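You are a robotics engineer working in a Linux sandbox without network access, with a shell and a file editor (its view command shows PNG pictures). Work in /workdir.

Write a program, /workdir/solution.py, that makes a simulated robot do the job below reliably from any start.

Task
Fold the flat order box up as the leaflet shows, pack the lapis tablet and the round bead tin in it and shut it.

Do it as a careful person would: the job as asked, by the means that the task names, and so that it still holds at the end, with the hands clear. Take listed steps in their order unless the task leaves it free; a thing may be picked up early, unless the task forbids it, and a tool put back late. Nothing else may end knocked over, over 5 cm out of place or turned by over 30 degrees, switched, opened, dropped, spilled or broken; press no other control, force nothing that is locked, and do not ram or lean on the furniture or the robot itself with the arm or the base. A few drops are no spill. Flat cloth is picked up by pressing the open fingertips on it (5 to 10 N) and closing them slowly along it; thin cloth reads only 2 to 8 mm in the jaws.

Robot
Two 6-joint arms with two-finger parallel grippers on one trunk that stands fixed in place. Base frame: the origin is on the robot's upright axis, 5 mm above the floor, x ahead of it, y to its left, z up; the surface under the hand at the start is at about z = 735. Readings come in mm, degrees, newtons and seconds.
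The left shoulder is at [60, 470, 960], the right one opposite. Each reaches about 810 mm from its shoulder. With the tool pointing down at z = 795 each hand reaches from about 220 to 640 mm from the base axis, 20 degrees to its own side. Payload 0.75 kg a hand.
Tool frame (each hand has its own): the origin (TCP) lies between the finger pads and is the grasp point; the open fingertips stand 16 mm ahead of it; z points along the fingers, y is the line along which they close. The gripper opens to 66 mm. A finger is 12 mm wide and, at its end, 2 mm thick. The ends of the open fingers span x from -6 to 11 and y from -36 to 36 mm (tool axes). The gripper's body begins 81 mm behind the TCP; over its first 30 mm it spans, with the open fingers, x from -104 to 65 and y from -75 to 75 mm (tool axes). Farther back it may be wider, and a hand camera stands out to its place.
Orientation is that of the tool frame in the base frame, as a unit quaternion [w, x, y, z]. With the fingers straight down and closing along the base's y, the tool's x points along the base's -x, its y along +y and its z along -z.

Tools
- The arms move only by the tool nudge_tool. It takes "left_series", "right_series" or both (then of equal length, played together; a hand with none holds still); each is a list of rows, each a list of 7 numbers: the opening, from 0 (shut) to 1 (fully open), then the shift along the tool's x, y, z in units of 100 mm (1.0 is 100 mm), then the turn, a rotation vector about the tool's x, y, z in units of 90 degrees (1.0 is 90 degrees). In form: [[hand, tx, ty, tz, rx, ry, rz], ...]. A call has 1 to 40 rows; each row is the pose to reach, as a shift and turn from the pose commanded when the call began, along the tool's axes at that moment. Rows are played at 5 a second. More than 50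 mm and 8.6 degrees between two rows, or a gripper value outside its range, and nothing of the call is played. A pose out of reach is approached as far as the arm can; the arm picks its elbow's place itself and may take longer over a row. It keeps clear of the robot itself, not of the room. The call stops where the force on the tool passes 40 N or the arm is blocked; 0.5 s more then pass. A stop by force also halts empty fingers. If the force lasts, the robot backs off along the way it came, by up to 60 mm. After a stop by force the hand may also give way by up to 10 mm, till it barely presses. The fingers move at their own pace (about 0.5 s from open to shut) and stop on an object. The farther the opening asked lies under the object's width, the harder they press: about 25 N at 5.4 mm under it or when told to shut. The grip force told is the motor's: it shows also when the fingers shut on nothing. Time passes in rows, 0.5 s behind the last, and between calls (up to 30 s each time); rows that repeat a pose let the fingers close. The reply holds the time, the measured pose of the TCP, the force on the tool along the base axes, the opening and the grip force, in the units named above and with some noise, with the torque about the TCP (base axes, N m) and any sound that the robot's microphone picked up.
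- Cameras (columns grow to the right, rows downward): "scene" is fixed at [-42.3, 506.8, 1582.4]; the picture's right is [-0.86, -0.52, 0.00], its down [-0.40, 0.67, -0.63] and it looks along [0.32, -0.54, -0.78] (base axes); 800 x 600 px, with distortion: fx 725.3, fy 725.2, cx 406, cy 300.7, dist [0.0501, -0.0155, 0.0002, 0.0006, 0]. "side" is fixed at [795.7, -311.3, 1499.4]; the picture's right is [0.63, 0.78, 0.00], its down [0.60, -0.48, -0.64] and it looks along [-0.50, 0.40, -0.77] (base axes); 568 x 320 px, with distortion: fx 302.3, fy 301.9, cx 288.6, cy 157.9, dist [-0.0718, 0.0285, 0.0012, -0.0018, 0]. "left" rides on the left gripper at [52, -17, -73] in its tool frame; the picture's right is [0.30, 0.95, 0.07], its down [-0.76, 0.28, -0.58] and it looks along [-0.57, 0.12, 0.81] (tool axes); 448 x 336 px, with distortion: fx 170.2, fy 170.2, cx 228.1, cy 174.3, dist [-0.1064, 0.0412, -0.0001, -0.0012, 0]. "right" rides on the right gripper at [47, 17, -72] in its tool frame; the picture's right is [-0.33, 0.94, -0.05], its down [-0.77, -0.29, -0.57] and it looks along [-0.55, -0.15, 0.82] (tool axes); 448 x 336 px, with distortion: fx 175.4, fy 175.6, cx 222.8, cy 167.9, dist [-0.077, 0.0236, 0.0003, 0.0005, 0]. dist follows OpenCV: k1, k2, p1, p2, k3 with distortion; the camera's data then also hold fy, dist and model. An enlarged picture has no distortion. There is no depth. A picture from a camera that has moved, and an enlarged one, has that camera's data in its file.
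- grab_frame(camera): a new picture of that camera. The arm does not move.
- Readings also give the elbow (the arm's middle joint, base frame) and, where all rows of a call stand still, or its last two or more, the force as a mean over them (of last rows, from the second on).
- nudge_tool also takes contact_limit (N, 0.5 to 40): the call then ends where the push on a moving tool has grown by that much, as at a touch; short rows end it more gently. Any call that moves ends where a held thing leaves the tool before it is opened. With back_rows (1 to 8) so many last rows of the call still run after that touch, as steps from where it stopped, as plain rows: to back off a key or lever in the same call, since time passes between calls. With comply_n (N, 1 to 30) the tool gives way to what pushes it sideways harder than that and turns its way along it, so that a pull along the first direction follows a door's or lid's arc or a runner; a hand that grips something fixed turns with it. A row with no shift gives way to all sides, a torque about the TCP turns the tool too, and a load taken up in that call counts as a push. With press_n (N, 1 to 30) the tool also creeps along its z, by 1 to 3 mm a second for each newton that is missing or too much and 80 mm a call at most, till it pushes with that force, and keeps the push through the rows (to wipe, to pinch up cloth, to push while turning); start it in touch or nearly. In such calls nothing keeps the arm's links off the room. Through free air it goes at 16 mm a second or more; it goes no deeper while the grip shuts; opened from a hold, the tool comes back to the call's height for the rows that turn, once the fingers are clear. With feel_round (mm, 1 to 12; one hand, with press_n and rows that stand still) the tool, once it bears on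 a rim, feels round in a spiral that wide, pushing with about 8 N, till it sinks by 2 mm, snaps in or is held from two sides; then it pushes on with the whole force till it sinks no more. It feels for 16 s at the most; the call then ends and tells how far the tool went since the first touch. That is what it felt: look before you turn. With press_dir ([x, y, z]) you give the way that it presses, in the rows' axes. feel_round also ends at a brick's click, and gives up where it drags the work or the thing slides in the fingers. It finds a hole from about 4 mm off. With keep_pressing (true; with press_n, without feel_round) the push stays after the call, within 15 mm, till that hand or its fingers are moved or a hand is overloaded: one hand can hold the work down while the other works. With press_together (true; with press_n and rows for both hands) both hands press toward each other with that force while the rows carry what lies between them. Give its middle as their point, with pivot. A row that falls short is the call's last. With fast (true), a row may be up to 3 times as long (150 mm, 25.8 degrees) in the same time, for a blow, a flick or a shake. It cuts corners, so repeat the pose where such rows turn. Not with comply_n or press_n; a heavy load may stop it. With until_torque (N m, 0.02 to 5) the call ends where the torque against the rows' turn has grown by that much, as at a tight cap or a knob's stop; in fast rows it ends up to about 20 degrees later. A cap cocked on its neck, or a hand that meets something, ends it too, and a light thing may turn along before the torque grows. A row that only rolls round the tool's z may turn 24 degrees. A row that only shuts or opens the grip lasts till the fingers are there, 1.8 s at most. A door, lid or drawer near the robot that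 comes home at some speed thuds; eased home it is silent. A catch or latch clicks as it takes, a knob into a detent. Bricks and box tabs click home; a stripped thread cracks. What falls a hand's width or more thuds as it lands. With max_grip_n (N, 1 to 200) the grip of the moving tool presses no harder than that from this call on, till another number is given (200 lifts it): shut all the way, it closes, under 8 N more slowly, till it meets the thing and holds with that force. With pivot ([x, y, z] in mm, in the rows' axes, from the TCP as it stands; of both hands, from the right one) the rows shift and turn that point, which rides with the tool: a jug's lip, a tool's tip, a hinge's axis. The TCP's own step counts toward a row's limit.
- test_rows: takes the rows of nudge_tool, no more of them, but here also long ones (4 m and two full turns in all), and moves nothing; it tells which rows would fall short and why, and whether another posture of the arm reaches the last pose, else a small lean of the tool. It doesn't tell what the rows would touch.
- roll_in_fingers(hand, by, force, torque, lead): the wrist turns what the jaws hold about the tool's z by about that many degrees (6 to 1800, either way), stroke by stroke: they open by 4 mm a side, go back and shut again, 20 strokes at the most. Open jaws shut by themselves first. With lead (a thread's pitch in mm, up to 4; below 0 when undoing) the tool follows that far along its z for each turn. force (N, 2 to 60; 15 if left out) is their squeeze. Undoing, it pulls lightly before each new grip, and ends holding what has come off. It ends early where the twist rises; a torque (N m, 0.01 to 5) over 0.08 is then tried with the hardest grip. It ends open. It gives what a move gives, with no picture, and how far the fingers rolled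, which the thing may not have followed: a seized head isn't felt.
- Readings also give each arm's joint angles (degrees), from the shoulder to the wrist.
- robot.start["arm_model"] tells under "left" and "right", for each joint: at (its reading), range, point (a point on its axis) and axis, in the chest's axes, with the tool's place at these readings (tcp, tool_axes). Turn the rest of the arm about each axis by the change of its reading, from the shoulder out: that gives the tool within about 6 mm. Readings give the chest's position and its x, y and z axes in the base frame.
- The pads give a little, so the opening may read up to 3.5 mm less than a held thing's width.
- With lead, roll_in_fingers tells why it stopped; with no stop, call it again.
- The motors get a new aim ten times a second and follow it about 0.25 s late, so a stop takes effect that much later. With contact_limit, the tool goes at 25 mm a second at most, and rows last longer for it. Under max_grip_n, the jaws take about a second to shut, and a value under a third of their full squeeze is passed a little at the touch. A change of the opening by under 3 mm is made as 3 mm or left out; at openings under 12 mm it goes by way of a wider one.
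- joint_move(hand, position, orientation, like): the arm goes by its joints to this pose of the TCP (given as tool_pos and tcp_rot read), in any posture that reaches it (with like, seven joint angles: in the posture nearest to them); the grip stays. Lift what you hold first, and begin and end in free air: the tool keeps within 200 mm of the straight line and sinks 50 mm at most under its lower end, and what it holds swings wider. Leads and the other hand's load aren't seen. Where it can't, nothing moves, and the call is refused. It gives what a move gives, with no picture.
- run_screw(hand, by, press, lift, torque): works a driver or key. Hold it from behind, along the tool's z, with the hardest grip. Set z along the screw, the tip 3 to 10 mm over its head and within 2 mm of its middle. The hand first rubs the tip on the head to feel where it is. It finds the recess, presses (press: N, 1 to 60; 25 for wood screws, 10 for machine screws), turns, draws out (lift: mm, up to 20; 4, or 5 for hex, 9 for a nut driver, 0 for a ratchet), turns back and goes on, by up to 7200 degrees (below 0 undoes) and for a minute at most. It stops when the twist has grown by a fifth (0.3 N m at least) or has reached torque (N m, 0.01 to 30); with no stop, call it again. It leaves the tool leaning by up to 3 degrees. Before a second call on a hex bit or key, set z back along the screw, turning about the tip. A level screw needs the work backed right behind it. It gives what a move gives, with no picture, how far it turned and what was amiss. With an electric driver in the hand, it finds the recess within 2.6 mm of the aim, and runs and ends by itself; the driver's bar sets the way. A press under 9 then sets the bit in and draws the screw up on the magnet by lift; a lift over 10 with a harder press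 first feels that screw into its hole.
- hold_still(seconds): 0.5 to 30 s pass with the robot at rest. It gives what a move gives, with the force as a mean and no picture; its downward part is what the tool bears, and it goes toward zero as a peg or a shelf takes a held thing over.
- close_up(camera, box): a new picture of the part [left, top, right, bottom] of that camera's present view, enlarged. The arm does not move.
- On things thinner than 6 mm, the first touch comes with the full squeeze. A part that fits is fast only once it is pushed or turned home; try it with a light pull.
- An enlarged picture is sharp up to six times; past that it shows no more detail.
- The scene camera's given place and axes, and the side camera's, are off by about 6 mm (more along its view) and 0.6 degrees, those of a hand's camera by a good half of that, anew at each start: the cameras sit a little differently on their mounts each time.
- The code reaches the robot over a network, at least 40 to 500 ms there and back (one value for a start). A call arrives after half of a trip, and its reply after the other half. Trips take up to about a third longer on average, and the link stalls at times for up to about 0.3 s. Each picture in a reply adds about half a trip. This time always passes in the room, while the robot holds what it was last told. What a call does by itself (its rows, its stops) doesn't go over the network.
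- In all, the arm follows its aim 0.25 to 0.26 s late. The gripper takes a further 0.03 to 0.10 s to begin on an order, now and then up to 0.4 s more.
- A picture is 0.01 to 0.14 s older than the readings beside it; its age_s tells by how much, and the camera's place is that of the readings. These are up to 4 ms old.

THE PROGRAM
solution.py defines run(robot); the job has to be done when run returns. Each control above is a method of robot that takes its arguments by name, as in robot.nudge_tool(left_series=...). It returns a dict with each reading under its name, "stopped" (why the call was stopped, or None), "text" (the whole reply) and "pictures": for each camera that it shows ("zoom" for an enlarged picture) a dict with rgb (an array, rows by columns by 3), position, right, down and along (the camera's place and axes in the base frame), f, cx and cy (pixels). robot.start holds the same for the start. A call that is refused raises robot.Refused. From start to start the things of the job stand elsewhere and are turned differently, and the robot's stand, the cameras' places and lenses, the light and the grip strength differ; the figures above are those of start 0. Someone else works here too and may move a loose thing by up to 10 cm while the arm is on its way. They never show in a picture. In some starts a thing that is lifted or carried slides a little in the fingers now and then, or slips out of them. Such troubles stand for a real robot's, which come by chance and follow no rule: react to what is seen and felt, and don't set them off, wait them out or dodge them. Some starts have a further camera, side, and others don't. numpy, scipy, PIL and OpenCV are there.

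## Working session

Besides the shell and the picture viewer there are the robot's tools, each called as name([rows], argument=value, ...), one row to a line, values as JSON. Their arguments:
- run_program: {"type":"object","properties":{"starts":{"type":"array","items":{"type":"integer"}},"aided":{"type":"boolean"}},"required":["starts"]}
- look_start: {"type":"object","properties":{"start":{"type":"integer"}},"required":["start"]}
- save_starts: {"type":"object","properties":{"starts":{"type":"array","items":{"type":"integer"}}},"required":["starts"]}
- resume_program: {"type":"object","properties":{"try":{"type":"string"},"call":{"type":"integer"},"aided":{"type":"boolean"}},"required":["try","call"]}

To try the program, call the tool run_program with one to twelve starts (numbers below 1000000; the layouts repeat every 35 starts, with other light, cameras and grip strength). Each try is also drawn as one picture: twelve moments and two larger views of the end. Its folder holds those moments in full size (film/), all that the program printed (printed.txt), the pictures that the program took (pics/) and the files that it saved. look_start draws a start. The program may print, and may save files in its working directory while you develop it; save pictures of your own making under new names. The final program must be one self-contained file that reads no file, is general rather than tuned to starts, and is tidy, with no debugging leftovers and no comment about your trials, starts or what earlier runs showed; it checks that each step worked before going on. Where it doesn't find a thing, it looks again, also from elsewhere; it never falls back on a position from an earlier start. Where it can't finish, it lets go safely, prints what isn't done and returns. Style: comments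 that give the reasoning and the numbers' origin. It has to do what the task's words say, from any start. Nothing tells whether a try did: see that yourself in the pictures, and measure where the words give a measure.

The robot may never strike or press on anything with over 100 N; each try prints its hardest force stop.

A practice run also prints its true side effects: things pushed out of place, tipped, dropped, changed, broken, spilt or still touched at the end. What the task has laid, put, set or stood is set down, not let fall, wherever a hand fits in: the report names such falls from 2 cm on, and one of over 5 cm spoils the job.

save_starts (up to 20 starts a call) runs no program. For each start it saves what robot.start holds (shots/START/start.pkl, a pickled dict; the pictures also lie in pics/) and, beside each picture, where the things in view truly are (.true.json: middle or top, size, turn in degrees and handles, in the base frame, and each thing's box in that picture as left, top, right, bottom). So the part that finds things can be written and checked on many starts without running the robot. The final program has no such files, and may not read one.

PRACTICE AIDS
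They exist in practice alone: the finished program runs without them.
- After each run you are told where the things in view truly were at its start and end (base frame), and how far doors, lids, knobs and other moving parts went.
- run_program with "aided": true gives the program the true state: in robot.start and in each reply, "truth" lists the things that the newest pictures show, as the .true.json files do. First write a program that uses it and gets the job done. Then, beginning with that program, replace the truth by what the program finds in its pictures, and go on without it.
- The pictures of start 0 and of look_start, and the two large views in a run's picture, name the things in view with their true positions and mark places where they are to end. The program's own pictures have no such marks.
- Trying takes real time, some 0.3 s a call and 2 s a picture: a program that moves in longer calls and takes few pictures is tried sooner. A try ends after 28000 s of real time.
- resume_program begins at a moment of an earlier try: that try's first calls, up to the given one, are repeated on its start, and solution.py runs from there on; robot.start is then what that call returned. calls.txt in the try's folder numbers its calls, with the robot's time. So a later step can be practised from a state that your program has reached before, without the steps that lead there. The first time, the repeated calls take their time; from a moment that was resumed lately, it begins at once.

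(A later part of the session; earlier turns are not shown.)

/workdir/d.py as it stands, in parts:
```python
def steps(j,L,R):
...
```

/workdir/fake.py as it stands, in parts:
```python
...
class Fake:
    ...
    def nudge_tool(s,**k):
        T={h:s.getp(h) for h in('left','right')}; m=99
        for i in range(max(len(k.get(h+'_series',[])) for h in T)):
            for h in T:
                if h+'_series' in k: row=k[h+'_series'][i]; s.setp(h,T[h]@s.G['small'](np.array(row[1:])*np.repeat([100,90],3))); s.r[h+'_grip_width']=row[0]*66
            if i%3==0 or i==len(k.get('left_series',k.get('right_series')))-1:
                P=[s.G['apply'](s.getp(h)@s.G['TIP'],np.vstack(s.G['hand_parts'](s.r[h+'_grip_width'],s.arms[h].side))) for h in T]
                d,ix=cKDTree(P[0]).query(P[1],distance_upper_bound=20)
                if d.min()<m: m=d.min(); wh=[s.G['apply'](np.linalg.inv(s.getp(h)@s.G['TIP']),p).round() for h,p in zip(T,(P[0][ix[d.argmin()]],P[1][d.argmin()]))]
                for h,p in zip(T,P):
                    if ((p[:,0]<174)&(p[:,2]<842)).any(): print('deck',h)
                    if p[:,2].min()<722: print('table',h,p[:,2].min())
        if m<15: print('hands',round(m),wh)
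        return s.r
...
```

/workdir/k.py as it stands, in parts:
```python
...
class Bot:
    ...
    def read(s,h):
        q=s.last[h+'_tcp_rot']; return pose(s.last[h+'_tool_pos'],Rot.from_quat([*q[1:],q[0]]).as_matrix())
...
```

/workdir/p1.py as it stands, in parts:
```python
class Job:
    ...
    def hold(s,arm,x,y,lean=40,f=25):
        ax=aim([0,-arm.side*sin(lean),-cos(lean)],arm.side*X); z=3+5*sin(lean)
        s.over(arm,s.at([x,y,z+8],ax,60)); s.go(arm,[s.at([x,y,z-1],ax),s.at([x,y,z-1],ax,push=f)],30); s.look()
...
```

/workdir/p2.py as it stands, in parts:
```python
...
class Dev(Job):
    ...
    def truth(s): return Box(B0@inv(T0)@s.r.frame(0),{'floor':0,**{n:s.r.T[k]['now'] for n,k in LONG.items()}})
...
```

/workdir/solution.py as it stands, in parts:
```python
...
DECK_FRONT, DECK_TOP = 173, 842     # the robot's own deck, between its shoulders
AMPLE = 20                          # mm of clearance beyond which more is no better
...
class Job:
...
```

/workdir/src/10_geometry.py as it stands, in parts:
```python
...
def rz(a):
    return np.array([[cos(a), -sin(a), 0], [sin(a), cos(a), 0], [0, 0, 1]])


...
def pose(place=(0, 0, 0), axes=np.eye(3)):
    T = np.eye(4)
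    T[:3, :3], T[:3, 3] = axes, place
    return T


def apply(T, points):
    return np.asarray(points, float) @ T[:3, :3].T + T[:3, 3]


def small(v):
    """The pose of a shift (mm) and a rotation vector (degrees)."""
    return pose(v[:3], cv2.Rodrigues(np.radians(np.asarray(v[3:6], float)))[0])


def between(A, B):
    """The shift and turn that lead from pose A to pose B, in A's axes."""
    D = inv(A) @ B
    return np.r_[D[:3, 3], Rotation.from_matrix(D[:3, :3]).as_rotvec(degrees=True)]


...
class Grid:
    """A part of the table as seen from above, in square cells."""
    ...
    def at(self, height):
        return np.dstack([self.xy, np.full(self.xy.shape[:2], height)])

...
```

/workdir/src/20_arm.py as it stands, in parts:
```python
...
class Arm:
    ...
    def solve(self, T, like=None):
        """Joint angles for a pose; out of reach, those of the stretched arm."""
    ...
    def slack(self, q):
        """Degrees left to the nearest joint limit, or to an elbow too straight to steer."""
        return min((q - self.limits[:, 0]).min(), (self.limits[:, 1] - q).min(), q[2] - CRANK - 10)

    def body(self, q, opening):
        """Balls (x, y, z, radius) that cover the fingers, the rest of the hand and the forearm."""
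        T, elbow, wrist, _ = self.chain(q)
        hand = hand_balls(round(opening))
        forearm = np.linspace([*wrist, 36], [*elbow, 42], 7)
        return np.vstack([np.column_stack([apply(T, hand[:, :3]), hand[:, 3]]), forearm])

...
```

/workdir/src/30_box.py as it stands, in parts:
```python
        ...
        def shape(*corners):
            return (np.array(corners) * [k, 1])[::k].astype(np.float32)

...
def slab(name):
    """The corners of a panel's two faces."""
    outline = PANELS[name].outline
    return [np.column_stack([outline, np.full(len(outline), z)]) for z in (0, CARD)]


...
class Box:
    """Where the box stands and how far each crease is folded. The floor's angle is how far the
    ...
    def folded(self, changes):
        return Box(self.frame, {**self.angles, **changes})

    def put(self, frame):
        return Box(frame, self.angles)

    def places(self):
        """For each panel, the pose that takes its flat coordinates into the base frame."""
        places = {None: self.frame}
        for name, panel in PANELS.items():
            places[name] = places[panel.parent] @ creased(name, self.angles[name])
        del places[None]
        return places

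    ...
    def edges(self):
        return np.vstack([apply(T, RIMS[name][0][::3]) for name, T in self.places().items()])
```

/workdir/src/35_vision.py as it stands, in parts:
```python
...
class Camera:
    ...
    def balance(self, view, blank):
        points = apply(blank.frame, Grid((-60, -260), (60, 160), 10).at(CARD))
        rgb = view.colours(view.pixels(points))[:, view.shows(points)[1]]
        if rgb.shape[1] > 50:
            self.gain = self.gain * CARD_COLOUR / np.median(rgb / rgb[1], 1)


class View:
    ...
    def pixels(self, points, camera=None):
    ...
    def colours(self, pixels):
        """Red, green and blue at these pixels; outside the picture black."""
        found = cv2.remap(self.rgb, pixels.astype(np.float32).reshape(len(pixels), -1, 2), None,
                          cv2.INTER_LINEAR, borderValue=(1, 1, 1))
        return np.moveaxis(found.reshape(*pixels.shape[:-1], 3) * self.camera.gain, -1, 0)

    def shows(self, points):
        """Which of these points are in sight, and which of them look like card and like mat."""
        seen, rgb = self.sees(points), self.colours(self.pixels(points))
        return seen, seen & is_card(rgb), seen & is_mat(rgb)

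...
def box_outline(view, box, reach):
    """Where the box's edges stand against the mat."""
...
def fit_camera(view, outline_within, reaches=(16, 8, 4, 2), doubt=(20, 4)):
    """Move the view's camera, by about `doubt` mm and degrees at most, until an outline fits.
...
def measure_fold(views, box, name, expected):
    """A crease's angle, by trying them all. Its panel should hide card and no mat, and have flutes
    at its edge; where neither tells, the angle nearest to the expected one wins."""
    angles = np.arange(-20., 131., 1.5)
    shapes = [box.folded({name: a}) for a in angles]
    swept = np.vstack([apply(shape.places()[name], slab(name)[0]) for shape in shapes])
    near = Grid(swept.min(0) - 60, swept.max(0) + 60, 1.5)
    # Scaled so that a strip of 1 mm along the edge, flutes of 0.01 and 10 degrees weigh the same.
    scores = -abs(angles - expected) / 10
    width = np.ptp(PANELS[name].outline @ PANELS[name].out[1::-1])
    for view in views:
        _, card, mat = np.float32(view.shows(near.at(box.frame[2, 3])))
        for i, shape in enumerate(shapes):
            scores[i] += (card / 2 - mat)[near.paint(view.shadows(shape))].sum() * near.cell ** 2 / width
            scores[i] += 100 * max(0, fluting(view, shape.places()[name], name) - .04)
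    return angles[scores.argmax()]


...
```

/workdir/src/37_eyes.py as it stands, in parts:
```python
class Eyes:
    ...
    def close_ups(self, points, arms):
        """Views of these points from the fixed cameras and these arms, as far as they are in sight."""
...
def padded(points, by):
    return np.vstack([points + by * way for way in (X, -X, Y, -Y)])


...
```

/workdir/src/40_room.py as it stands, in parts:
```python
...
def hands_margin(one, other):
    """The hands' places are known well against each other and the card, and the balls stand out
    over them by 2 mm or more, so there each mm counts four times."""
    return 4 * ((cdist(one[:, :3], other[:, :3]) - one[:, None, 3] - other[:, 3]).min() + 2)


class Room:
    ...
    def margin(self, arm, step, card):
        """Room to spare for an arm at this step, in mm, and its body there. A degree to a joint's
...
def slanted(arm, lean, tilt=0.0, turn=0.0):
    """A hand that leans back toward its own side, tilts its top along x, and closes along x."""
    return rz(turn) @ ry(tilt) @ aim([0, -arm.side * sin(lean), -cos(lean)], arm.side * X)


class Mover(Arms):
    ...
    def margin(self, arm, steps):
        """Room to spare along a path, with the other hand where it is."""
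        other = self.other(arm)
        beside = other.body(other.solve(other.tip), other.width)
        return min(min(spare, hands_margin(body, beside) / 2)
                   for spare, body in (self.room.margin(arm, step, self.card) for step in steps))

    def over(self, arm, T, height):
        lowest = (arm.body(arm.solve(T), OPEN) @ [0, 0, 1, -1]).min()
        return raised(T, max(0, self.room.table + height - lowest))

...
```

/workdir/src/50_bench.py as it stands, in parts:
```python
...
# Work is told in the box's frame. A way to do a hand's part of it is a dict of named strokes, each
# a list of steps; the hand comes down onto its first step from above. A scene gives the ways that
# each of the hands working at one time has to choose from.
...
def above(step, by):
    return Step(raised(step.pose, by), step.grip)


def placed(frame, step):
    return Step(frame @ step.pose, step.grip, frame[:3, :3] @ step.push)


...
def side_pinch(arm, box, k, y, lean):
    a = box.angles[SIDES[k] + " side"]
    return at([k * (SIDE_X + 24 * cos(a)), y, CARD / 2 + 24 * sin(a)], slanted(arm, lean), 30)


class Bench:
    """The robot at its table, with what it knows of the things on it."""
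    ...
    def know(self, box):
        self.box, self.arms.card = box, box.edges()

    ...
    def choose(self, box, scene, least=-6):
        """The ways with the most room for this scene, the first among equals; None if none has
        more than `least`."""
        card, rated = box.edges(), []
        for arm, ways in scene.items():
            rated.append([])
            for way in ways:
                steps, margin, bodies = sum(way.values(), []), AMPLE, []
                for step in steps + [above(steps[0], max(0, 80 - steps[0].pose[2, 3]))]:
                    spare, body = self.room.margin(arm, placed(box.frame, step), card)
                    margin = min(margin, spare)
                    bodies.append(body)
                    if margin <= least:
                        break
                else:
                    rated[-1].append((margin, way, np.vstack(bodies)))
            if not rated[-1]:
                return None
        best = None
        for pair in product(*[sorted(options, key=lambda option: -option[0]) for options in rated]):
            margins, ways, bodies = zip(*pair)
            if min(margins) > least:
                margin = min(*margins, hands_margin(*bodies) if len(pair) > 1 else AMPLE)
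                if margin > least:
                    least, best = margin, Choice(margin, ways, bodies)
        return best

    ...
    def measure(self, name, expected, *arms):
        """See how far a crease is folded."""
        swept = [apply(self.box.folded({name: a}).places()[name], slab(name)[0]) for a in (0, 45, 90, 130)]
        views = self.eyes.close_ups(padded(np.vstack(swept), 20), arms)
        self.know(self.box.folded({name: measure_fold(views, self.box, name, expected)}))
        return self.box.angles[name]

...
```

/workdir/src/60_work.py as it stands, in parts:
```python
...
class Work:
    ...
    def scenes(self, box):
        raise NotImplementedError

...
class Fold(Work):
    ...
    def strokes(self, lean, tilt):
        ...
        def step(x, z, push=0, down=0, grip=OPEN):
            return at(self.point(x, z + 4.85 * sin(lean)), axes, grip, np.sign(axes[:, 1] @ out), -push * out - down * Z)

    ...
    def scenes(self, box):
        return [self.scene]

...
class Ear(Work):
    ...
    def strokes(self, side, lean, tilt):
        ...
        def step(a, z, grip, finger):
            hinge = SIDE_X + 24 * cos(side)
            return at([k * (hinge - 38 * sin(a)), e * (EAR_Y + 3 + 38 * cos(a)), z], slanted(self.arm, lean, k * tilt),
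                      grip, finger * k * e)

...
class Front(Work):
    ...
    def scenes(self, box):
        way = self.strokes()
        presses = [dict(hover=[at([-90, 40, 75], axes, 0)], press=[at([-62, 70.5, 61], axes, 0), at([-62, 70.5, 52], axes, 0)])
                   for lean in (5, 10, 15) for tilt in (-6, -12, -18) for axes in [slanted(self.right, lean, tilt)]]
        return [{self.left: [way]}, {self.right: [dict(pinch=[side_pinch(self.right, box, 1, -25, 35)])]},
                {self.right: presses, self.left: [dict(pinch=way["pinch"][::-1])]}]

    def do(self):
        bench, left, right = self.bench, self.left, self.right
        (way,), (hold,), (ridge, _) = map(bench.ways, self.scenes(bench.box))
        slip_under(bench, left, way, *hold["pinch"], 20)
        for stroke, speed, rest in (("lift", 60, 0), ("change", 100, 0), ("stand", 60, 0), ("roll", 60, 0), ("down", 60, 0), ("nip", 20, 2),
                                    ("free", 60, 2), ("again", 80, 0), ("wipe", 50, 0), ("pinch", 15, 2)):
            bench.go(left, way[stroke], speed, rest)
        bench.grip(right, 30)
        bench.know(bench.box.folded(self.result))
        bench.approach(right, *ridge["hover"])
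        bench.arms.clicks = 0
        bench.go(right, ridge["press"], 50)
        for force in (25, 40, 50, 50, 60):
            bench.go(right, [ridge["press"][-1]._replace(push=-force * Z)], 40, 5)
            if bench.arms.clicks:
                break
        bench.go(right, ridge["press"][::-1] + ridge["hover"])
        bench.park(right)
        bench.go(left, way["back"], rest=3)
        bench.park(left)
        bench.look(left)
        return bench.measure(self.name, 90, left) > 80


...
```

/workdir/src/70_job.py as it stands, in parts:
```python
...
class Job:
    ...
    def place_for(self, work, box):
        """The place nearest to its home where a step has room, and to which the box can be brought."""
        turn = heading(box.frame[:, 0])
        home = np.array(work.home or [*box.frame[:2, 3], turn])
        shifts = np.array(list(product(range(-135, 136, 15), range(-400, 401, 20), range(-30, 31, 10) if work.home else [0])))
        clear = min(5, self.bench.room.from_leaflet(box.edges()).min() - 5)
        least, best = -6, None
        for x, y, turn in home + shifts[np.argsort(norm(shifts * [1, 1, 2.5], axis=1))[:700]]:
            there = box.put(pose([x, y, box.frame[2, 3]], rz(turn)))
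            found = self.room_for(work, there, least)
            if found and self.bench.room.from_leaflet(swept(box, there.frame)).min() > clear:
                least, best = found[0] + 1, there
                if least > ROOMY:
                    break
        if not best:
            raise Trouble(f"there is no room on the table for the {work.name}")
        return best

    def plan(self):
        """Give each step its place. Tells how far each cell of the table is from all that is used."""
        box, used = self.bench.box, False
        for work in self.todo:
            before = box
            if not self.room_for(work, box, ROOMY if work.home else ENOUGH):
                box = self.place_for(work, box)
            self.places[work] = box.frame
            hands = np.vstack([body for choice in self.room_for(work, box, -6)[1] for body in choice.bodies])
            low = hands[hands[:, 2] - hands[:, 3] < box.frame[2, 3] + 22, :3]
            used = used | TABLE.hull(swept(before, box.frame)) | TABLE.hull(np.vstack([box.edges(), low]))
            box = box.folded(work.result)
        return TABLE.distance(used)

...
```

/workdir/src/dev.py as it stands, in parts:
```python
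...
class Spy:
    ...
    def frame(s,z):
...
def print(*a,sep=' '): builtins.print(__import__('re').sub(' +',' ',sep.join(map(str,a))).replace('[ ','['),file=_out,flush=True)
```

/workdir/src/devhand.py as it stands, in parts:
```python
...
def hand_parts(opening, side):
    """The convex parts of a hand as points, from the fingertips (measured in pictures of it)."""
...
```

```bash
cd /workdir && cat src/dev.py src/devhand.py last.sh mk.sh chk.sh lg.py geo.py; cat old/p2.py | head -70
```

```text
import pickle
np.set_printoptions(precision=1,suppress=True,linewidth=220)
SHORT={'right side':'Rs','left side':'Ls','right front ear':'Rf','left front ear':'Lf','right back ear':'Rb','left back ear':'Lb','front wall':'F','wall top':'T','inner wall':'I','back wall':'Bk','lid':'Lid','right lid wing':'Rw','left lid wing':'Lw','lid flap':'Fl'}
class Spy:
    """dev wrapper: logs all calls"""
    def __init__(s,robot):
        s.r=robot; s.start=robot.start; s.Refused=robot.Refused; s.log=[]; s.n=0; s.T={n:{'now':0} for n in SHORT.values()}; s.seen=set(); s.eat('start',{},robot.start)
    def eat(s,name,k,r):
        d={a:b for a,b in r.items() if a!='pictures'}; d['pics']={c:{a:b for a,b in p.items() if a!='rgb'} for c,p in r.get('pictures',{}).items()}
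        d['call']=name; d['n']=s.n; s.log.append(d); s.t=r.get('time_s',getattr(s,'t',0))
        if r.get('truth'):
            s.seen=set()
            for t in r['truth']:
                n=t['name'].replace('flat order box','').strip() or 'B'; n=SHORT.get(n,n); s.T[n]=t; s.seen.add(n)
        odd=[l for l in r.get('text','').split('\n') if l and not l.startswith(('stops so','time_s','left_','right_','chest','left joints','right joints'))]
        if odd and name not in('grab_frame','close_up'): print('  #',s.n,name,r.get('stopped'),'|'.join(odd)[:300])
    def __getattr__(s,name):
        def f(**k):
            r=getattr(s.r,name)(**k); s.n+=1; s.eat(name,k,r); return r
        return f
    def save(s): pickle.dump(s.log,open('log.pkl','wb'))
    def state(s):
        if 'B' not in s.T: return ''
        b=s.T['B']; return f"B{[int(v) for v in b['centre']]} {wrap(b['yaw']-180):.0f} t{b.get('tilt',0):.0f} "+' '.join(f"{n}{s.T[n]['now']:.0f}" for n in SHORT.values() if n in s.seen and abs(s.T[n]['now'])>.6)
    def zoom(s,p,size=400,cam='scene'):
        c=s.cams[cam]; q=np.asarray(p)-c['position']; z=q@c['along']; u=c['f']*q@c['right']/z+c['cx']; v=c['f']*q@c['down']/z+c['cy']; w=size/2*c['f']/z; H,W=c['shape']
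        return s.close_up(camera=cam,box=[int(max(0,u-w)),int(max(0,v-w*.75)),int(min(W,u+w)),int(min(H,v+w*.75))])
    def frame(s,z):
        P=[];Q=[]
        for n,k,p in(('B','centre',(0,0)),('Rs','pivot',(-81.5,0)),('Ls','pivot',(81.5,0)),('F','pivot',(0,76.5)),('Bk','pivot',(0,-76.7)),('T','pivot',(0,124.6)),('Lid','pivot',(0,-124.7)),('Fl','pivot',(0,-267.9))):
            if n not in s.seen: continue
            if n=='T': p=(0,76.5+48.1*cos(s.T['F']['now']))
            if n=='Lid': p=(0,-76.7-48*cos(s.T['Bk']['now']))
            if n=='Fl': p=(0,-76.7-48*cos(s.T['Bk']['now'])-143.2*cos(s.T['Bk']['now']+s.T['Lid']['now']))
            P.append(complex(*p)); Q.append(complex(*s.T[n][k][:2]))
        P=np.array(P);Q=np.array(Q); w=((Q-Q.mean())*np.conj(P-P.mean())).sum(); w/=abs(w); c=Q.mean()-w*P.mean()
        return pose([c.real,c.imag,z],rz(np.degrees(np.angle(w))))
def cams_of(start): return {n:{**{k:v for k,v in c.items() if k!='rgb'},'shape':c['rgb'].shape[:2]} for n,c in start['pictures'].items()}

import builtins
_out=open('out.txt','w')
def print(*a,sep=' '): builtins.print(__import__('re').sub(' +',' ',sep.join(map(str,a))).replace('[ ','['),file=_out,flush=True)
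def block(x, y, z, step=8):
    """Points on the faces of a box that spans these three ranges."""
    grids = [np.linspace(*r, int(abs(r[1] - r[0]) / step) + 2) for r in (x, y, z)]
    points = np.stack(np.meshgrid(*grids, indexing="ij"), -1)
    inner = np.zeros(points.shape[:3], bool)
    inner[1:-1, 1:-1, 1:-1] = True
    return points[~inner]


def finger(side, opening):
    across, through, back = block((-1, 1), (0, 1), (0, 5.5), .5).T
    return on_finger(side, opening, across, through, 16 * back)


def hand_parts(opening, side):
    """The convex parts of a hand as points, from the fingertips (measured in pictures of it)."""
    return [finger(1, opening), finger(-1, opening),
            block((-37, 29), (-77, 77), (-104, -88)),                       # rail
            block((-42, 16), (-35, 35), (-145, -104)),                      # motor
            block((-28, 20), (-26, 26), (-216, -145)),                      # wrist
            block((-114, -59), (-28, 28), (-150, -112)),                    # housing on the back
            block((-59, -42), (-15, 15), (-150, -125)),                     # and its bracket
            block((16, 62), (-17 * side - 10, -17 * side + 10), (-112, -88))]  # hand camera


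#!/bin/bash
# last.sh [cols w count] : print last run and montage of zooms
d=$(ls -d runs/* | tail -1); echo $d; cat $d/out.txt | tail -${N:-0}; f=$(ls $d/pics/*${P:-zoom}.png 2>/dev/null | tail -${3:-12})
if [ -n "$f" ]; then python3 mont.py tmp/m.jpg ${1:-3} ${2:-600} $f; else python3 -c "import cv2,numpy;cv2.imwrite('tmp/m.jpg',numpy.zeros((8,8)))"; fi
cat src/[1-9]*.py src/dev.py src/devhand.py cal7.py p2.py d.py > solution.py
bash mk.sh; python3 fake.py ${1:-16} | uniq | head; uniq -c out.txt | cut -c1-150 | grep -v 'margin \[[12][0-9]' | tr -s ' '
import pickle,sys,glob
d=sorted(glob.glob('runs/*'))[-1] if len(sys.argv)<4 else sys.argv[3]
for e in pickle.load(open(d+'/log.pkl','rb'))[int(sys.argv[1]):int(sys.argv[2])+1]:
    if 'left_tool_pos' in e: print(e['n'],e['stopped'],*[(e[h+'_tool_pos'],e[h+'_wrist_force'],e[h+'_grip_width'],e[h+'_gripper_force']) for h in('left','right')],{t['name'][15:]:round(t['now']) for t in e.get('truth',[]) if 'wall' in t['name']})
import json,glob,pickle,numpy as np,cv2
def truth(s):
    T={}
    for f in glob.glob(f'shots/{s}/pics/*.true.json'):
        for t in json.load(open(f))['things']: T[t['name'].replace('flat order box','B').strip()]=t
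    return T
def frame(T):
    c=np.array(T['B']['centre'])
    P=np.array([T[n]['centre'] for n in ['B','B inner wall','B wall top','B front wall','B back wall','B lid','B lid flap'] if n in T])[:,:2]
    th=np.radians(T['B']['yaw']-180); th=(th+np.pi)%(2*np.pi)-np.pi
    if len(P)>3:
        d=np.linalg.svd(P-P.mean(0))[2][0]; d*=np.sign(d[1]); th=np.arctan2(d[1],d[0])-np.pi/2
    R=np.array([[np.cos(th),-np.sin(th),0],[np.sin(th),np.cos(th),0],[0,0,1]])
    return c,R,th
def proj(cam,P):
    d=P-np.array(cam['position']); z=d@np.array(cam['along']); x=d@np.array(cam['right'])/z; y=d@np.array(cam['down'])/z
    k=cam.get('dist')
    if k is not None:
        r2=x*x+y*y; s=1+k[0]*r2+k[1]*r2*r2+k[4]*r2**3
        x,y=x*s+2*k[2]*x*y+k[3]*(r2+2*x*x),y*s+k[2]*(r2+2*y*y)+2*k[3]*x*y
    return np.stack([cam['f']*x+cam['cx'],cam.get('fy',cam['f'])*y+cam['cy']],-1)
if __name__=='__main__':
    acc={}
    for s in range(20):
        T=truth(s); c,R,th=frame(T)
        for n,t in T.items():
            if 'pivot' in t:
                acc.setdefault(n,[]).append(np.r_[(np.array(t['pivot'])-c)@R,(np.array(t['centre'])-c)@R,(np.array(t.get('handles',[c])[0])-c)@R,np.array(t['axis'])@R])
        print(s,np.round(np.degrees(th),1),'tab',np.round((np.array(T['lapis tablet']['centre'])-c)@R),'tin',np.round((np.array(T['round bead tin']['centre'])-c)@R))
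    np.set_printoptions(precision=1,suppress=True,linewidth=200)
    for n,a in sorted(acc.items()): print(f'{n:20s}',np.mean(a,0))
    T=truth(0); c,R,th=frame(T)
import sys,traceback
LONG={n.replace('right','near').replace('left','far').replace('lid wing','wing').replace('lid flap','flap'):k for n,k in SHORT.items()}
class Dev(Job):
    def __init__(s,robot):
        s.r=r=Spy(robot); Job.__init__(s,r); s.A=A=s.arms; s.L,s.R=L,R=A.both; s.fake=type(robot).__name__=='Fake'; s.film=(); r.joints=[]
        r.cams=cams_of(r.grab_frame(camera='scene')); r.cams.update(cams_of(r.grab_frame(camera='side')))
        global CAL,B0,T0
        if r.start['time_s']==0 and not s.fake:
            CAL,B0,T0=s.calibrate(); open('cal.py','w').write(f"CAL={[[x.tolist() for x in c] for c in CAL]}\nB0=np.array({B0.tolist()})\nT0=np.array({T0.tolist()})\n"); print('calibrated at',r.n)
        for a,c in zip(A.both,CAL): a.offset,a.flex,a.mount=map(np.array,c)
        s.room.table=B0[2,3]; L.goal,R.goal=L.tip,R.tip; s.look()
        move=A.move
        def spy(paths,*a,**k):
            ok=move(paths,*a,**k); f=sys._getframe(1)
            r.joints+=[(a.name,a.q,a.sent,a.force,a.push,a.in_step,a.way,k.get('free',True),a.lag(a.q,a.way)) for a in paths]
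            if k.get('free',True): return ok
            while f.f_code.co_name in('go','both'): f=f.f_back
            s.show(f.f_code.co_name,paths,f.f_code.co_name in s.film); return ok
        A.move=spy
    def truth(s): return Box(B0@inv(T0)@s.r.frame(0),{'floor':0,**{n:s.r.T[k]['now'] for n,k in LONG.items()}})
    def look(s):
        if not hasattr(s,'box') or not s.fake: s.box=s.truth()
        s.room.card=s.box.edges()
    def item(s,n):
        t=s.r.T[n]; return Item(B0@inv(T0)@pose([*t['centre'][:2],0],rz(t['yaw'])),t['size'])
    def show(s,t,arms=(),pic=0,at=(0,0,30),size=380):
        r=s.r; b=s.truth(); old=getattr(s,'old',{}); s.old=b.angles
        if s.fake: print(t,'| margin',[round(s.A.margin(a,[Step(a.goal)])) for a in arms]); return
        print(r.n,t,between(s.box.frame,b.frame)[[0,1,5]].round().astype(int),'t%d'%r.T['B'].get('tilt',0),*[f'{LONG[n]}{a:.0f}' for n,a in b.angles.items() if abs(a-old.get(n,0))>.6],
            *[f"|{a.name[0]} {(inv(b.frame)@a.tip)[:3,3]} e{(s.box.frame[:3,:3].T@(a.tip-a.goal)[:3,3]).round().astype(int)} w{a.width:.0f} F{a.force.round().astype(int)}" for a in arms])
        if pic: r.zoom(apply(b.frame,getattr(s,'focus',at)),size,'side' if pic==2 else 'scene'); r.grab_frame(camera='side')
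    def calibrate(s):
        r,A=s.r,s.A; L,R=A.both; C=Calibration(A.both,r.start); cands=[]
        for n,p in r.start['pictures'].items():
            for sc,b in find_box(View(p),738):
                if sc>.25:
                    v=View(p); k,_=fit_camera(v,lambda reach:box_outline(v,b,reach)); cands.append((k,b))
        C.lies.append(max(cands,key=lambda c:c[0])[1].frame)
        def axes(arm,lean,tilt,yaw): return rz(yaw*arm.side)@ry(tilt)@aim([0,-arm.side*sin(lean),-cos(lean)],arm.side*X)
        def sight(arm,T,coarse):
            try: A.swing(arm,T)
            except r.Refused as e: print('refused',e,arm.solve(T)); return
            pic=r.grab_frame(camera=arm.name)['pictures'][arm.name]
            if coarse==1:
                v=View(pic,arm); v.pose=C.mounts[arm is R]; k,cov=fit_camera(v,lambda reach:finger_outline(v,reach),(14,8,4,2),(3,.35))
                if k>25: C.add(v,None,cov)
            v=View(pic,arm); b=Box(C.lies[-1]); k,cov=fit_camera(v,lambda reach:box_outline(v,b,reach),(24,16,8,4,2))
            if k>80: C.add(v,b.frame,cov); C.solve() if coarse else 0
        for arm in A.both: A.move({arm:Step(pose([0,0,max(0,1000-arm.tip[2,3])])@arm.tip,66)})
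        for p,a in(((380,330,980),(10,0,0)),((330,200,1000),(0,15,60)),((330,350,900),(30,-15,20))):
            for arm in A.both: sight(arm,pose(np.array(p)*[1,arm.side,1],axes(arm,*a)),1)
        B=C.lies[-1]
        for arm in A.both:
            e=arm.side
            for p,a in(((-80,110,60),(10,0,0)),((90,110,60),(25,0,0)),((0,30,80),(40,0,0)),((-60,100,100),(25,30,0)),((60,100,90),(20,-35,0))):
                T=B@pose(np.array(p)*[1,e,1],axes(arm,*a))
                if arm.slack(arm.solve(T))>3: sight(arm,T,0)
            A.swing(arm,pose([330,e*350,900],axes(arm,20,0,0)))
        B=C.solve(); r.grab_frame(camera='side'); print('cal',abs(C.misses).max(1))
        return [(a.offset,a.flex,a.mount) for a in A.both],B,r.frame(0)
def run(robot):
    j=Dev(robot)
    try: steps(j,j.L,j.R)
    except Exception: print(*[l for l in traceback.format_exc().split('\n') if '^^' not in l][-8:],sep='\n')
    finally: j.r.save(); pickle.dump(j.r.joints,open('joints.pkl','wb'))
```

```bash
cd /workdir && export OMP_NUM_THREADS=1 OPENBLAS_NUM_THREADS=1 && python3 - <<'E'
import re
p='src/30_box.py'; s=open(p).read()
s=s.rstrip()+'''

    def swept(self, frame):
        """Its edges all along the way to another place."""
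        way = between(self.frame, frame)
        return np.vstack([self.put(self.frame @ small(way * part)).edges() for part in np.linspace(0, 1, 6)])

    def swing(self, name):
        """A panel's corners all along its way from flat to folded over."""
        return np.vstack([apply(self.folded({name: a}).places()[name], slab(name)[0]) for a in (0, 45, 90, 130)])


'''
open(p,'w').write(s)
p='src/35_vision.py'; s=open(p).read()
s=s.replace('''    swept = np.vstack([apply(shape.places()[name], slab(name)[0]) for shape in shapes])
    near = Grid(swept.min(0) - 60, swept.max(0) + 60, 1.5)''','''    near = Grid(box.swing(name).min(0) - 60, box.swing(name).max(0) + 60, 1.5)''')
open(p,'w').write(s)
p='src/50_bench.py'; s=open(p).read()
s=s.replace('''        swept = [apply(self.box.folded({name: a}).places()[name], slab(name)[0]) for a in (0, 45, 90, 130)]
        views = self.eyes.close_ups(padded(np.vstack(swept), 20), arms)''','''        views = self.eyes.close_ups(padded(self.box.swing(name), 20), arms)''')
open(p,'w').write(s)
p='src/70_job.py'; s=open(p).read()
s=s.replace('swept(box, there.frame)','box.swept(there.frame)').replace('swept(before, box.frame)','before.swept(box.frame)')
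open(p,'w').write(s)
E
time python3 pl.py "[16,7]" 1
```

```text
16: tab2 tin2 TROUBLE plan there is no room on the table for the front wall
7: tab1 tin0 TROUBLE plan there is no room on the table for the front wall
real	0m11.194s
user	0m19.486s
sys	0m0.419s
```

```bash
cd /workdir && export OMP_NUM_THREADS=1 OPENBLAS_NUM_THREADS=1 && cat > why.py <<'E'
# which limit binds each work at its home
import glob,pickle,sys
import geo,fake
exec(''.join(open(f).read() for f in sorted(glob.glob('src/[1-9]*.py'))))
np.set_printoptions(precision=0,suppress=True,linewidth=200)
f=fake.Fake(16); j=Job(f); b=j.bench; room=b.room
def terms(arm,step,card):
    q=arm.solve(step.pose); body=arm.body(q,step.grip); x,_,z,radius=body.T
    deck=np.hypot(np.maximum(x-DECK_FRONT,0),np.maximum(z-DECK_TOP,0))+np.minimum(np.maximum(x-DECK_FRONT,z-DECK_TOP),0)
    return dict(slack=2*(arm.slack(q)-5),sing=2*(q[4]-10),deck=(deck-radius).min(),table=2*(z-radius-room.table)[8:].min(),card=4*((cdist(body[8:,:3],card)-radius[8:,None]).min()+3))
box=b.box
for w in j.todo:
    h=w.home or (400,-100,0); box=box.put(pose([*h[:2],room.table],rz(h[2]))); o=[]
    for sc in w.scenes(box):
        c=b.choose(box,sc,-1000)
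        o.append(f'[{c.margin:.0f}]')
        for arm,way in zip(sc,c.ways):
            m=min((v,k,n,i) for n,st in way.items() for i,s in enumerate(st) for k,v in terms(arm,placed(box.frame,s),box.edges()).items())
            if m[0]<20:o.append(f'{arm.name[0]}:{m[1]}{m[0]:.0f}@{m[2]}{m[3]}')
    print(w.name,*o); box=box.folded(w.result)
E
python3 why.py
```

```text
far side [20]
near side [20]
near back ear [20]
far back ear [20]
near front ear [20]
far front ear [20]
front wall [12] l:slack12@down2 [17] r:slack17@pinch0 [-8] l:slack19@pinch1
back wall [20] [20]
far wing [20] r:slack20@land1
near wing [20]
flap [20]
tablet [20] [20]
tin [20] [20]
lid [20] [20]
```

```bash
cd /workdir && ls old/src_run56; grep -n "def front" -A62 old/src_run56/50_job.py
```

```text
10_geometry.py
15_hand.py
20_arm.py
30_box.py
35_vision.py
40_room.py
50_job.py
dev.py
devhand.py
160:    def front(self):
161-        arm = self.left
162-
163-        def step(y, z, lean, grip, finger, push=(0, 0)):
164-            return self.at([45, y, z], aim([0, -sin(lean), -cos(lean)], Y), grip, finger, [0, -push[0], -push[1]])
165-
166-        def arc(a, r, grip=60, finger=1):
167-            return step(FRONT_Y + r * cos(a), 2 + r * sin(a), 45, grip, finger)
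168-
169-        def astride(y, z, lean, push=(0, 0)):
170-            return step(y, z, lean, (79 - y) / cos(lean), -1, push)
171-
172-        self.slip_under(arm, lambda: arc(1, 114), lambda: arc(0, 86), self.side_grasp(self.right, 1, -25, 35), 20)
173-        self.go(arm, [arc(20, 65), arc(50, 44), arc(75, 38), arc(90, 38)])
174-        self.go(arm, [arc(60, 40), arc(30, 60), arc(30, 125), arc(25, 100, 0, -1)], 100)
175-        self.go(arm, [arc(a, 84, 0, -1) for a in (40, 60, 75)] + [astride(78, 88, 45, (3, 0))])
176-        self.go(arm, [astride(64, 86, 41, (4, 2)), astride(49, 78, 35, (3, 3)), astride(39, 66, 28, (0, 4)),
177-                      astride(34, 52, 22, (0, 4))])
178-        self.go(arm, [astride(34, 38, 12, (0, 4)), astride(34, 24, 0, (0, 5)),
179-                      astride(35, 7, 0, (0, 4))], 60)
180-        self.go(arm, astride(56, 6, 0), 20, rest=2)
181-        self.go(arm, step(96, 9, 0, OPEN, 1), rest=2)
182-        self.go(arm, [step(100, 36, 15, OPEN, 1), step(98, 38, 32, OPEN, 1), step(80, 38, 32, OPEN, 1), astride(38, 64, 30)], 80)
183-        self.go(arm, [astride(37, 41, 14, (0, 2)), astride(43, 29, 3, (0, 2)), astride(52, 21, 0)], 50)
184-        self.go(arm, [astride(63, 18, 0), step(73, 18, 0, 7, 0)], 15, rest=2)
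185-        self.go(self.right, Step(self.right.goal, 30), rest=2)
186-        self.look()
187-        press, = self.arms.roomiest(self.right, [[self.at([-62, 70.5, 52], slanted(self.right, lean, tilt), 0)]
188-                                                 for lean in (5, 10, 15) for tilt in (-6, -12, -18)])
189-        self.approach(self.right, press._replace(pose=raised(press.pose, 9)))
190-        for force in (10, 25, 40, 50):
191-            self.go(self.right, press._replace(push=-force * Z), 40)
192-        self.go(self.right, [press, raised(press.pose, 15)])
193-        self.go(arm, step(96, 18, 0, OPEN, 1), rest=3)
194-        self.look()
195-
196-    def behind(self, x, a, r, lean=45, grip=OPEN):
197-        """A step for the right hand's lower finger, on an arc about the back wall's crease."""
198-        return self.at([x, BACK_Y - r * cos(a), 2 + r * sin(a)], aim([0, sin(lean), -cos(lean)], Y), grip, -1)
199-
200-    def rising(self, x, length):
201-        return [self.behind(x, a, length - depth, lean) for a, depth, lean in
202-                ((15, 14, 55), (30, 14, 64), (45, 20, 64), (60, 28, 60), (75, 32, 55), (90, 34, 50))]
203-
204-    def back(self):
205-        arm = self.right
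206-
207-        def arc(*place):
208-            return self.behind(0, *place)
209-
210-        take, = self.arms.roomiest(self.left, [[self.side_grasp(self.left, k, -35, lean)] for lean in (10, 20) for k in SIDES])
211-        self.slip_under(arm, lambda: arc(.5, 243), lambda: arc(0, 218), take, 38)
212-        for step in self.rising(0, 230):
213-            self.go(arm, step, 100)
214-        self.go(arm, [arc(70, 200), arc(50, 208), arc(32, 220), arc(30, 290, 40), arc(45, 280, 30, 0)], 150)
215-        self.go(arm, [arc(55, 260, 25, 0), arc(62, 220, 20, 0), arc(58, 170, 15, 0)], 150)
216-        self.go(arm, [arc(a, 170, 15, 0) for a in (45, 30, 15, 1)], 80, rest=2)
217-        self.go(arm, arc(25, 170, 15, 0), 100)
218-        self.go(self.left, Step(self.left.goal, 30), rest=2)
219-        self.look()
220-
221-    def shut(self):
222-        left, right = self.arms.both
```

```bash
cd /workdir && export OMP_NUM_THREADS=1 OPENBLAS_NUM_THREADS=1 && cat > t1.py <<'E'
import glob,fake
exec(''.join(open(f).read() for f in sorted(glob.glob('src/[1-9]*.py')))+open('src/devhand.py').read())
np.set_printoptions(precision=0,suppress=True,linewidth=200)
f=fake.Fake(16); j=Job(f); b=j.bench; L,R=b.left,b.right; F=pose([415,10,738]); w=j.todo[6]; way=w.strokes()
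def gap(a,c):
    a,c=placed(F,a),placed(F,c)
    P=[apply(s.pose,np.vstack(hand_parts(s.grip,arm.side))) for s,arm in((a,L),(c,R))]; D=cdist(*P); i,k=np.unravel_index(D.argmin(),D.shape)
    return round(D.min()),round(hands_margin(L.body(L.solve(a.pose),a.grip),R.body(R.solve(c.pose),c.grip))),apply(inv(a.pose),P[0][i]),apply(inv(c.pose),P[1][k]),round(b.room.margin(R,c,np.zeros((0,3)))[0])
for roll in (0,90):
  for lean in (5,15,25):
    for tilt in(-6,-12,-18,-24):
        ax=slanted(R,lean,tilt)@rz(roll); print(roll,lean,tilt,*gap(way['pinch'][1],at([-62,70.5,52],ax,0)),gap(way['pinch'][0],at([-62,70.5,52],ax,0))[:2])
E
python3 t1.py
```

```text
0 5 -6 14 50 [  62.  -27. -112.] [ 22. -54. -88.] -5 (13, 47)
0 5 -12 19 75 [  62.  -27. -112.] [ 22. -62. -88.] 5 (19, 72)
0 5 -18 26 105 [  62.  -27. -112.] [ 22. -69. -88.] 11 (26, 102)
0 5 -24 33 135 [  62.  -27. -112.] [ 22. -69. -88.] 15 (33, 136)
0 15 -6 12 40 [  62.  -27. -112.] [  7. -54. -88.] 20 (11, 39)
0 15 -12 17 66 [  62.  -27. -112.] [  7. -62. -88.] 20 (17, 65)
0 15 -18 24 97 [  62.  -27. -112.] [  7. -69. -88.] 20 (23, 97)
0 15 -24 31 128 [  62.  -27. -112.] [  7. -69. -88.] 20 (30, 128)
0 25 -6 10 48 [  29.  -69. -104.] [ 29. -77. -88.] 20 (10, 44)
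0 25 -12 17 70 [  62.  -27. -112.] [ -8. -62. -88.] 20 (17, 66)
0 25 -18 23 97 [  62.  -27. -112.] [ -0. -69. -88.] 20 (22, 94)
0 25 -24 30 125 [  62.  -27. -112.] [ -0. -69. -88.] 20 (29, 124)
90 5 -6 1 -108 [  20.  -26. -153.] [ -98.  -14. -112.] -3 (2, -108)
90 5 -12 2 -40 [  20.   -4. -169.] [-114.    7. -112.] 7 (1, -40)
90 5 -18 13 12 [  20.  -26. -177.] [-114.  -14. -112.] 13 (13, 7)
90 5 -24 28 34 [  20.  -26. -184.] [-114.  -14. -112.] 16 (28, 29)
90 15 -6 2 -72 [  20.  -26. -153.] [ -98.    7. -112.] 20 (1, -78)
90 15 -12 1 -18 [  20.  -11. -169.] [-114.   21. -112.] 20 (1, -22)
90 15 -18 13 38 [  20.  -26. -177.] [-114.    7. -112.] 20 (13, 35)
90 15 -24 28 92 [  20.  -26. -177.] [-114.    0. -112.] 20 (27, 87)
90 25 -6 3 -7 [   6.  -26. -161.] [-114.   28. -112.] 20 (3, -14)
90 25 -12 2 29 [  20.  -26. -169.] [-114.   28. -112.] 20 (1, 23)
90 25 -18 14 76 [  20.  -26. -177.] [-114.   28. -112.] 20 (13, 72)
90 25 -24 28 128 [  20.  -26. -184.] [-114.   21. -112.] 20 (28, 124)
```

```bash
cd /workdir && export OMP_NUM_THREADS=1 OPENBLAS_NUM_THREADS=1 && cat > ed.py <<'E'
import glob
def sub(f,a,b,n=1):
    p,=glob.glob(f'/workdir/src/{f}*.py'); s=open(p).read()
    assert s.count(a)==n or (n==0 and a in s),(f,s.count(a),a[:60])
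    open(p,'w').write(s.replace(a,b))
E
python3 - <<'E'
from ed import *
sub('50','''                steps, margin, bodies = sum(way.values(), []), AMPLE, []
                for step in steps + [above(steps[0], max(0, 80 - steps[0].pose[2, 3]))]:''','''                margin, bodies = AMPLE, []
                for step in sum(way.values(), [above(step, 80 - step.pose[2, 3]) for step in way.get("hover", [])]):''')
sub('50','the hand comes down onto its first step from above','the hand comes down from above to the one named hover')
sub('60','dict(pinch=[side_pinch(','dict(hover=[side_pinch(',2)
sub('60','*hold["pinch"]','*hold["hover"]',2)
sub('60','for lean in (5, 10, 15) for tilt in (-6, -12, -18) for','for lean in (10, 15, 20) for tilt in (-12, -18) for')
sub('60','dict(pinch=way["pinch"][::-1])','dict(pinch=way["pinch"])')
E
time python3 pl.py "[16,7]" 1
```

```text
16: tab2 tin2 4s ns(415,10,0)m12 fw(405,112,0)m20 nw(420,112,0)m18 tablet(400,115,15)m20 !far wing:hands 14 [array([-37.,  77., -88.]), arr !far wing:hands 11 [array([-37.,  77., -88.]), arr !far wing:hands 13 [array([-37.,  77., -93.]), arr
7: tab1 tin0 4s ns(415,10,0)m20 ffe(400,30,10)m11 fw(385,10,10)m14 fw(405,112,0)m19 tablet(385,115,15)m14 !near back ear:hands 8 [array([-114.,   -7., -112.]), a !far wing:hands 14 [array([-37.,  77., -88.]), arr !far wing:hands 11 [array([-37.,  77., -88.]), arr !far wing:hands 13 [array([-37.,  77., -93.]), arr
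real	0m12.110s
user	0m23.033s
sys	0m0.260s
```

```bash
cd /workdir && export OMP_NUM_THREADS=1 OPENBLAS_NUM_THREADS=1 && sed -i 's/if m<15: print/if m<7: print/' fake.py && time python3 pl.py "range(20)" 1
```

```text
0: tab3 tin1 8s fs(316,20,-21)m10 ns(385,10,0)m11 fbe(370,10,-10)m14 ffe(355,-30,10)m12 fw(340,-10,10)m12 fw(375,112,-10)m20 nw(390,112,0)m14 tablet(385,135,5)m11 tin(385,135,5)m11 lid(385,135,5)m11
1: tab1 none 12s fs(406,-138,-18)m11 ns(415,10,0)m20 fw(415,10,0)m12 fw(405,112,0)m20 tablet(400,115,15)m20 TROUBLE tablet the left arm cannot reach [-50.  68.  41.  23.  32. 146.]
2: tab1 none 4s fs(394,-46,2)m12 fw(415,10,0)m12 fw(405,112,0)m20 tablet(400,115,15)m20
3: tab8 none 12s fs(363,-141,-34)m11 ns(415,10,0)m20 fw(405,112,0)m20 tablet(400,115,15)m20
4: tab1 none 4s ns(415,10,0)m20 fw(405,112,0)m20 tablet(400,115,15)m20
5: tab4 none 9s fs(336,-189,1)m12 ns(415,10,0)m20 fw(405,112,0)m20 tablet(400,115,15)m20
6: tab2 none 9s fs(417,-122,-19)m12 ns(430,10,0)m18 fw(400,10,0)m16 fw(405,112,0)m19 nw(420,112,0)m20 tablet(400,115,15)m20
7: tab1 tin0 5s ns(415,10,0)m20 ffe(400,30,10)m11 fw(385,10,10)m14 fw(405,112,0)m19 tablet(385,115,15)m14
8: tab1 none 22s fs(275,4,-4)m14 ns(415,10,-30)m12 fbe(355,50,-20)m12 fw(355,50,-10)m14 fw(360,112,-20)m12 nw(420,172,-10)m12 tablet(370,115,-5)m3 tin(370,115,-5)m3 lid(370,115,-5)m3 !far wing:hands 6 [array([-114.,   28., -112.]), a
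9: none 4s fs(327,-29,15)m16 ns(415,10,0)m20 bw(405,112,0)m20 tablet(385,115,15)m18
10: tab1 tin1 4s ns(415,10,0)m20 fw(405,112,0)m18 tablet(400,115,15)m20
11: tab1 tin2 6s fs(441,-126,-7)m12 ns(415,10,0)m20 fw(405,112,0)m20 tablet(400,115,15)m20 !tablet:tablet: the left hand has no way through TROUBLE tablet the tablet does not come right
12: tab1 tin3 4s ns(415,10,0)m20 bw(405,112,0)m20 tablet(385,115,15)m12
13: tab1 none 5s ns(415,10,0)m20 fbe(400,10,0)m12 fw(385,10,0)m20 fw(405,112,-10)m20 nw(405,112,0)m20 tablet(385,115,15)m20
14: tab2 none 4s fs(398,-155,21)m13 ns(445,10,0)m18 fbe(415,10,0)m20 fw(405,112,0)m20 nw(405,112,10)m18
15: tab1 none 5s fs(396,-156,16)m14 ns(415,10,0)m20 fw(405,112,0)m20 tablet(400,115,15)m20
16: tab2 tin2 4s ns(415,10,0)m12 fw(405,112,0)m20 nw(420,112,0)m18 tablet(400,115,15)m20
17: none 5s fs(326,-185,29)m14 ns(415,10,0)m12 fbe(400,10,-10)m20 fw(400,10,0)m11 fw(390,112,-10)m20 nw(405,112,0)m20 tablet(385,115,15)m20 !tablet:tablet: the left hand has no way through TROUBLE tablet the tablet does not come right
18: tab1 none 4s ns(415,10,0)m20 fw(390,112,0)m19 tablet(400,115,15)m20
19: tab2 none TROUBLE  the left hand has no way through
real	2m21.707s
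user	4m38.332s
sys	0m1.264s
```

View /workdir/tmp/m.jpg

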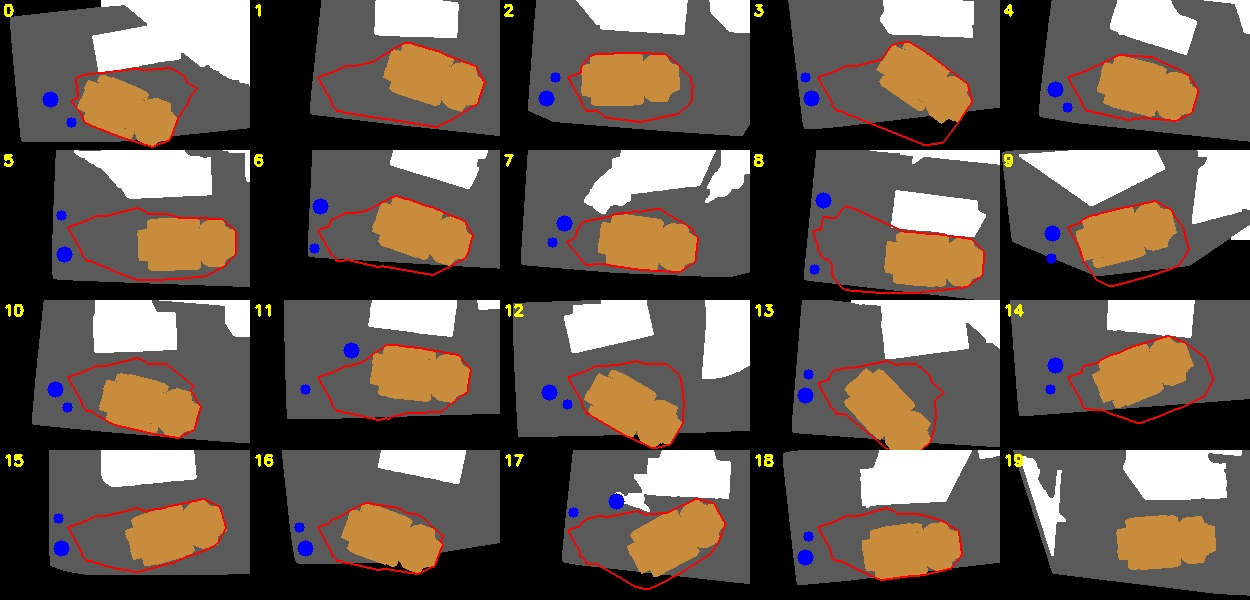

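```bash
cd /workdir && export OMP_NUM_THREADS=1 OPENBLAS_NUM_THREADS=1 && cat > t2.py <<'E'
import glob,fake,geo,sys
exec(''.join(open(f).read() for f in sorted(glob.glob('src/[1-9]*.py'))))
rows=[]
for s in eval(sys.argv[1]):
    f=fake.Fake(s); b=Bench(f); T=geo.truth(s); c,R,th=geo.frame(T); B=pose(c-1.5*Z,R); b.know(Box(B)); row=[]; o=[]
    t=np.array(T['round bead tin']['centre']); g=Grid(t-50,t+49,1)
    for n in('scene','side','left','right'):
        v=b.eyes.first[n]; k,_=fit_camera(v,lambda r:box_outline(v,b.box,r),(24,16,8,4,2) if v.camera.arm else (8,4,2))
        if k>70: v.camera.balance(v,b.box)
        P=g.at(B[2,3]+17); im=np.moveaxis(v.colours(v.pixels(P)),0,-1)[...,::-1].clip(0,255); seen,card,mat=v.shows(P)
        row+=[im,np.dstack([seen&~card&~mat,mat,card])*255*(k>70)]
    rows.append(np.hstack(row))
cv2.imwrite('tmp/m.jpg',np.hstack([np.vstack(rows[:len(rows)//2]),np.vstack(rows[len(rows)//2:])]).astype(np.uint8))
E
python3 t2.py "[0,1,2,3,4,5,6,8,9,13,14,15,17,18]"
```

```text
(no output)
```

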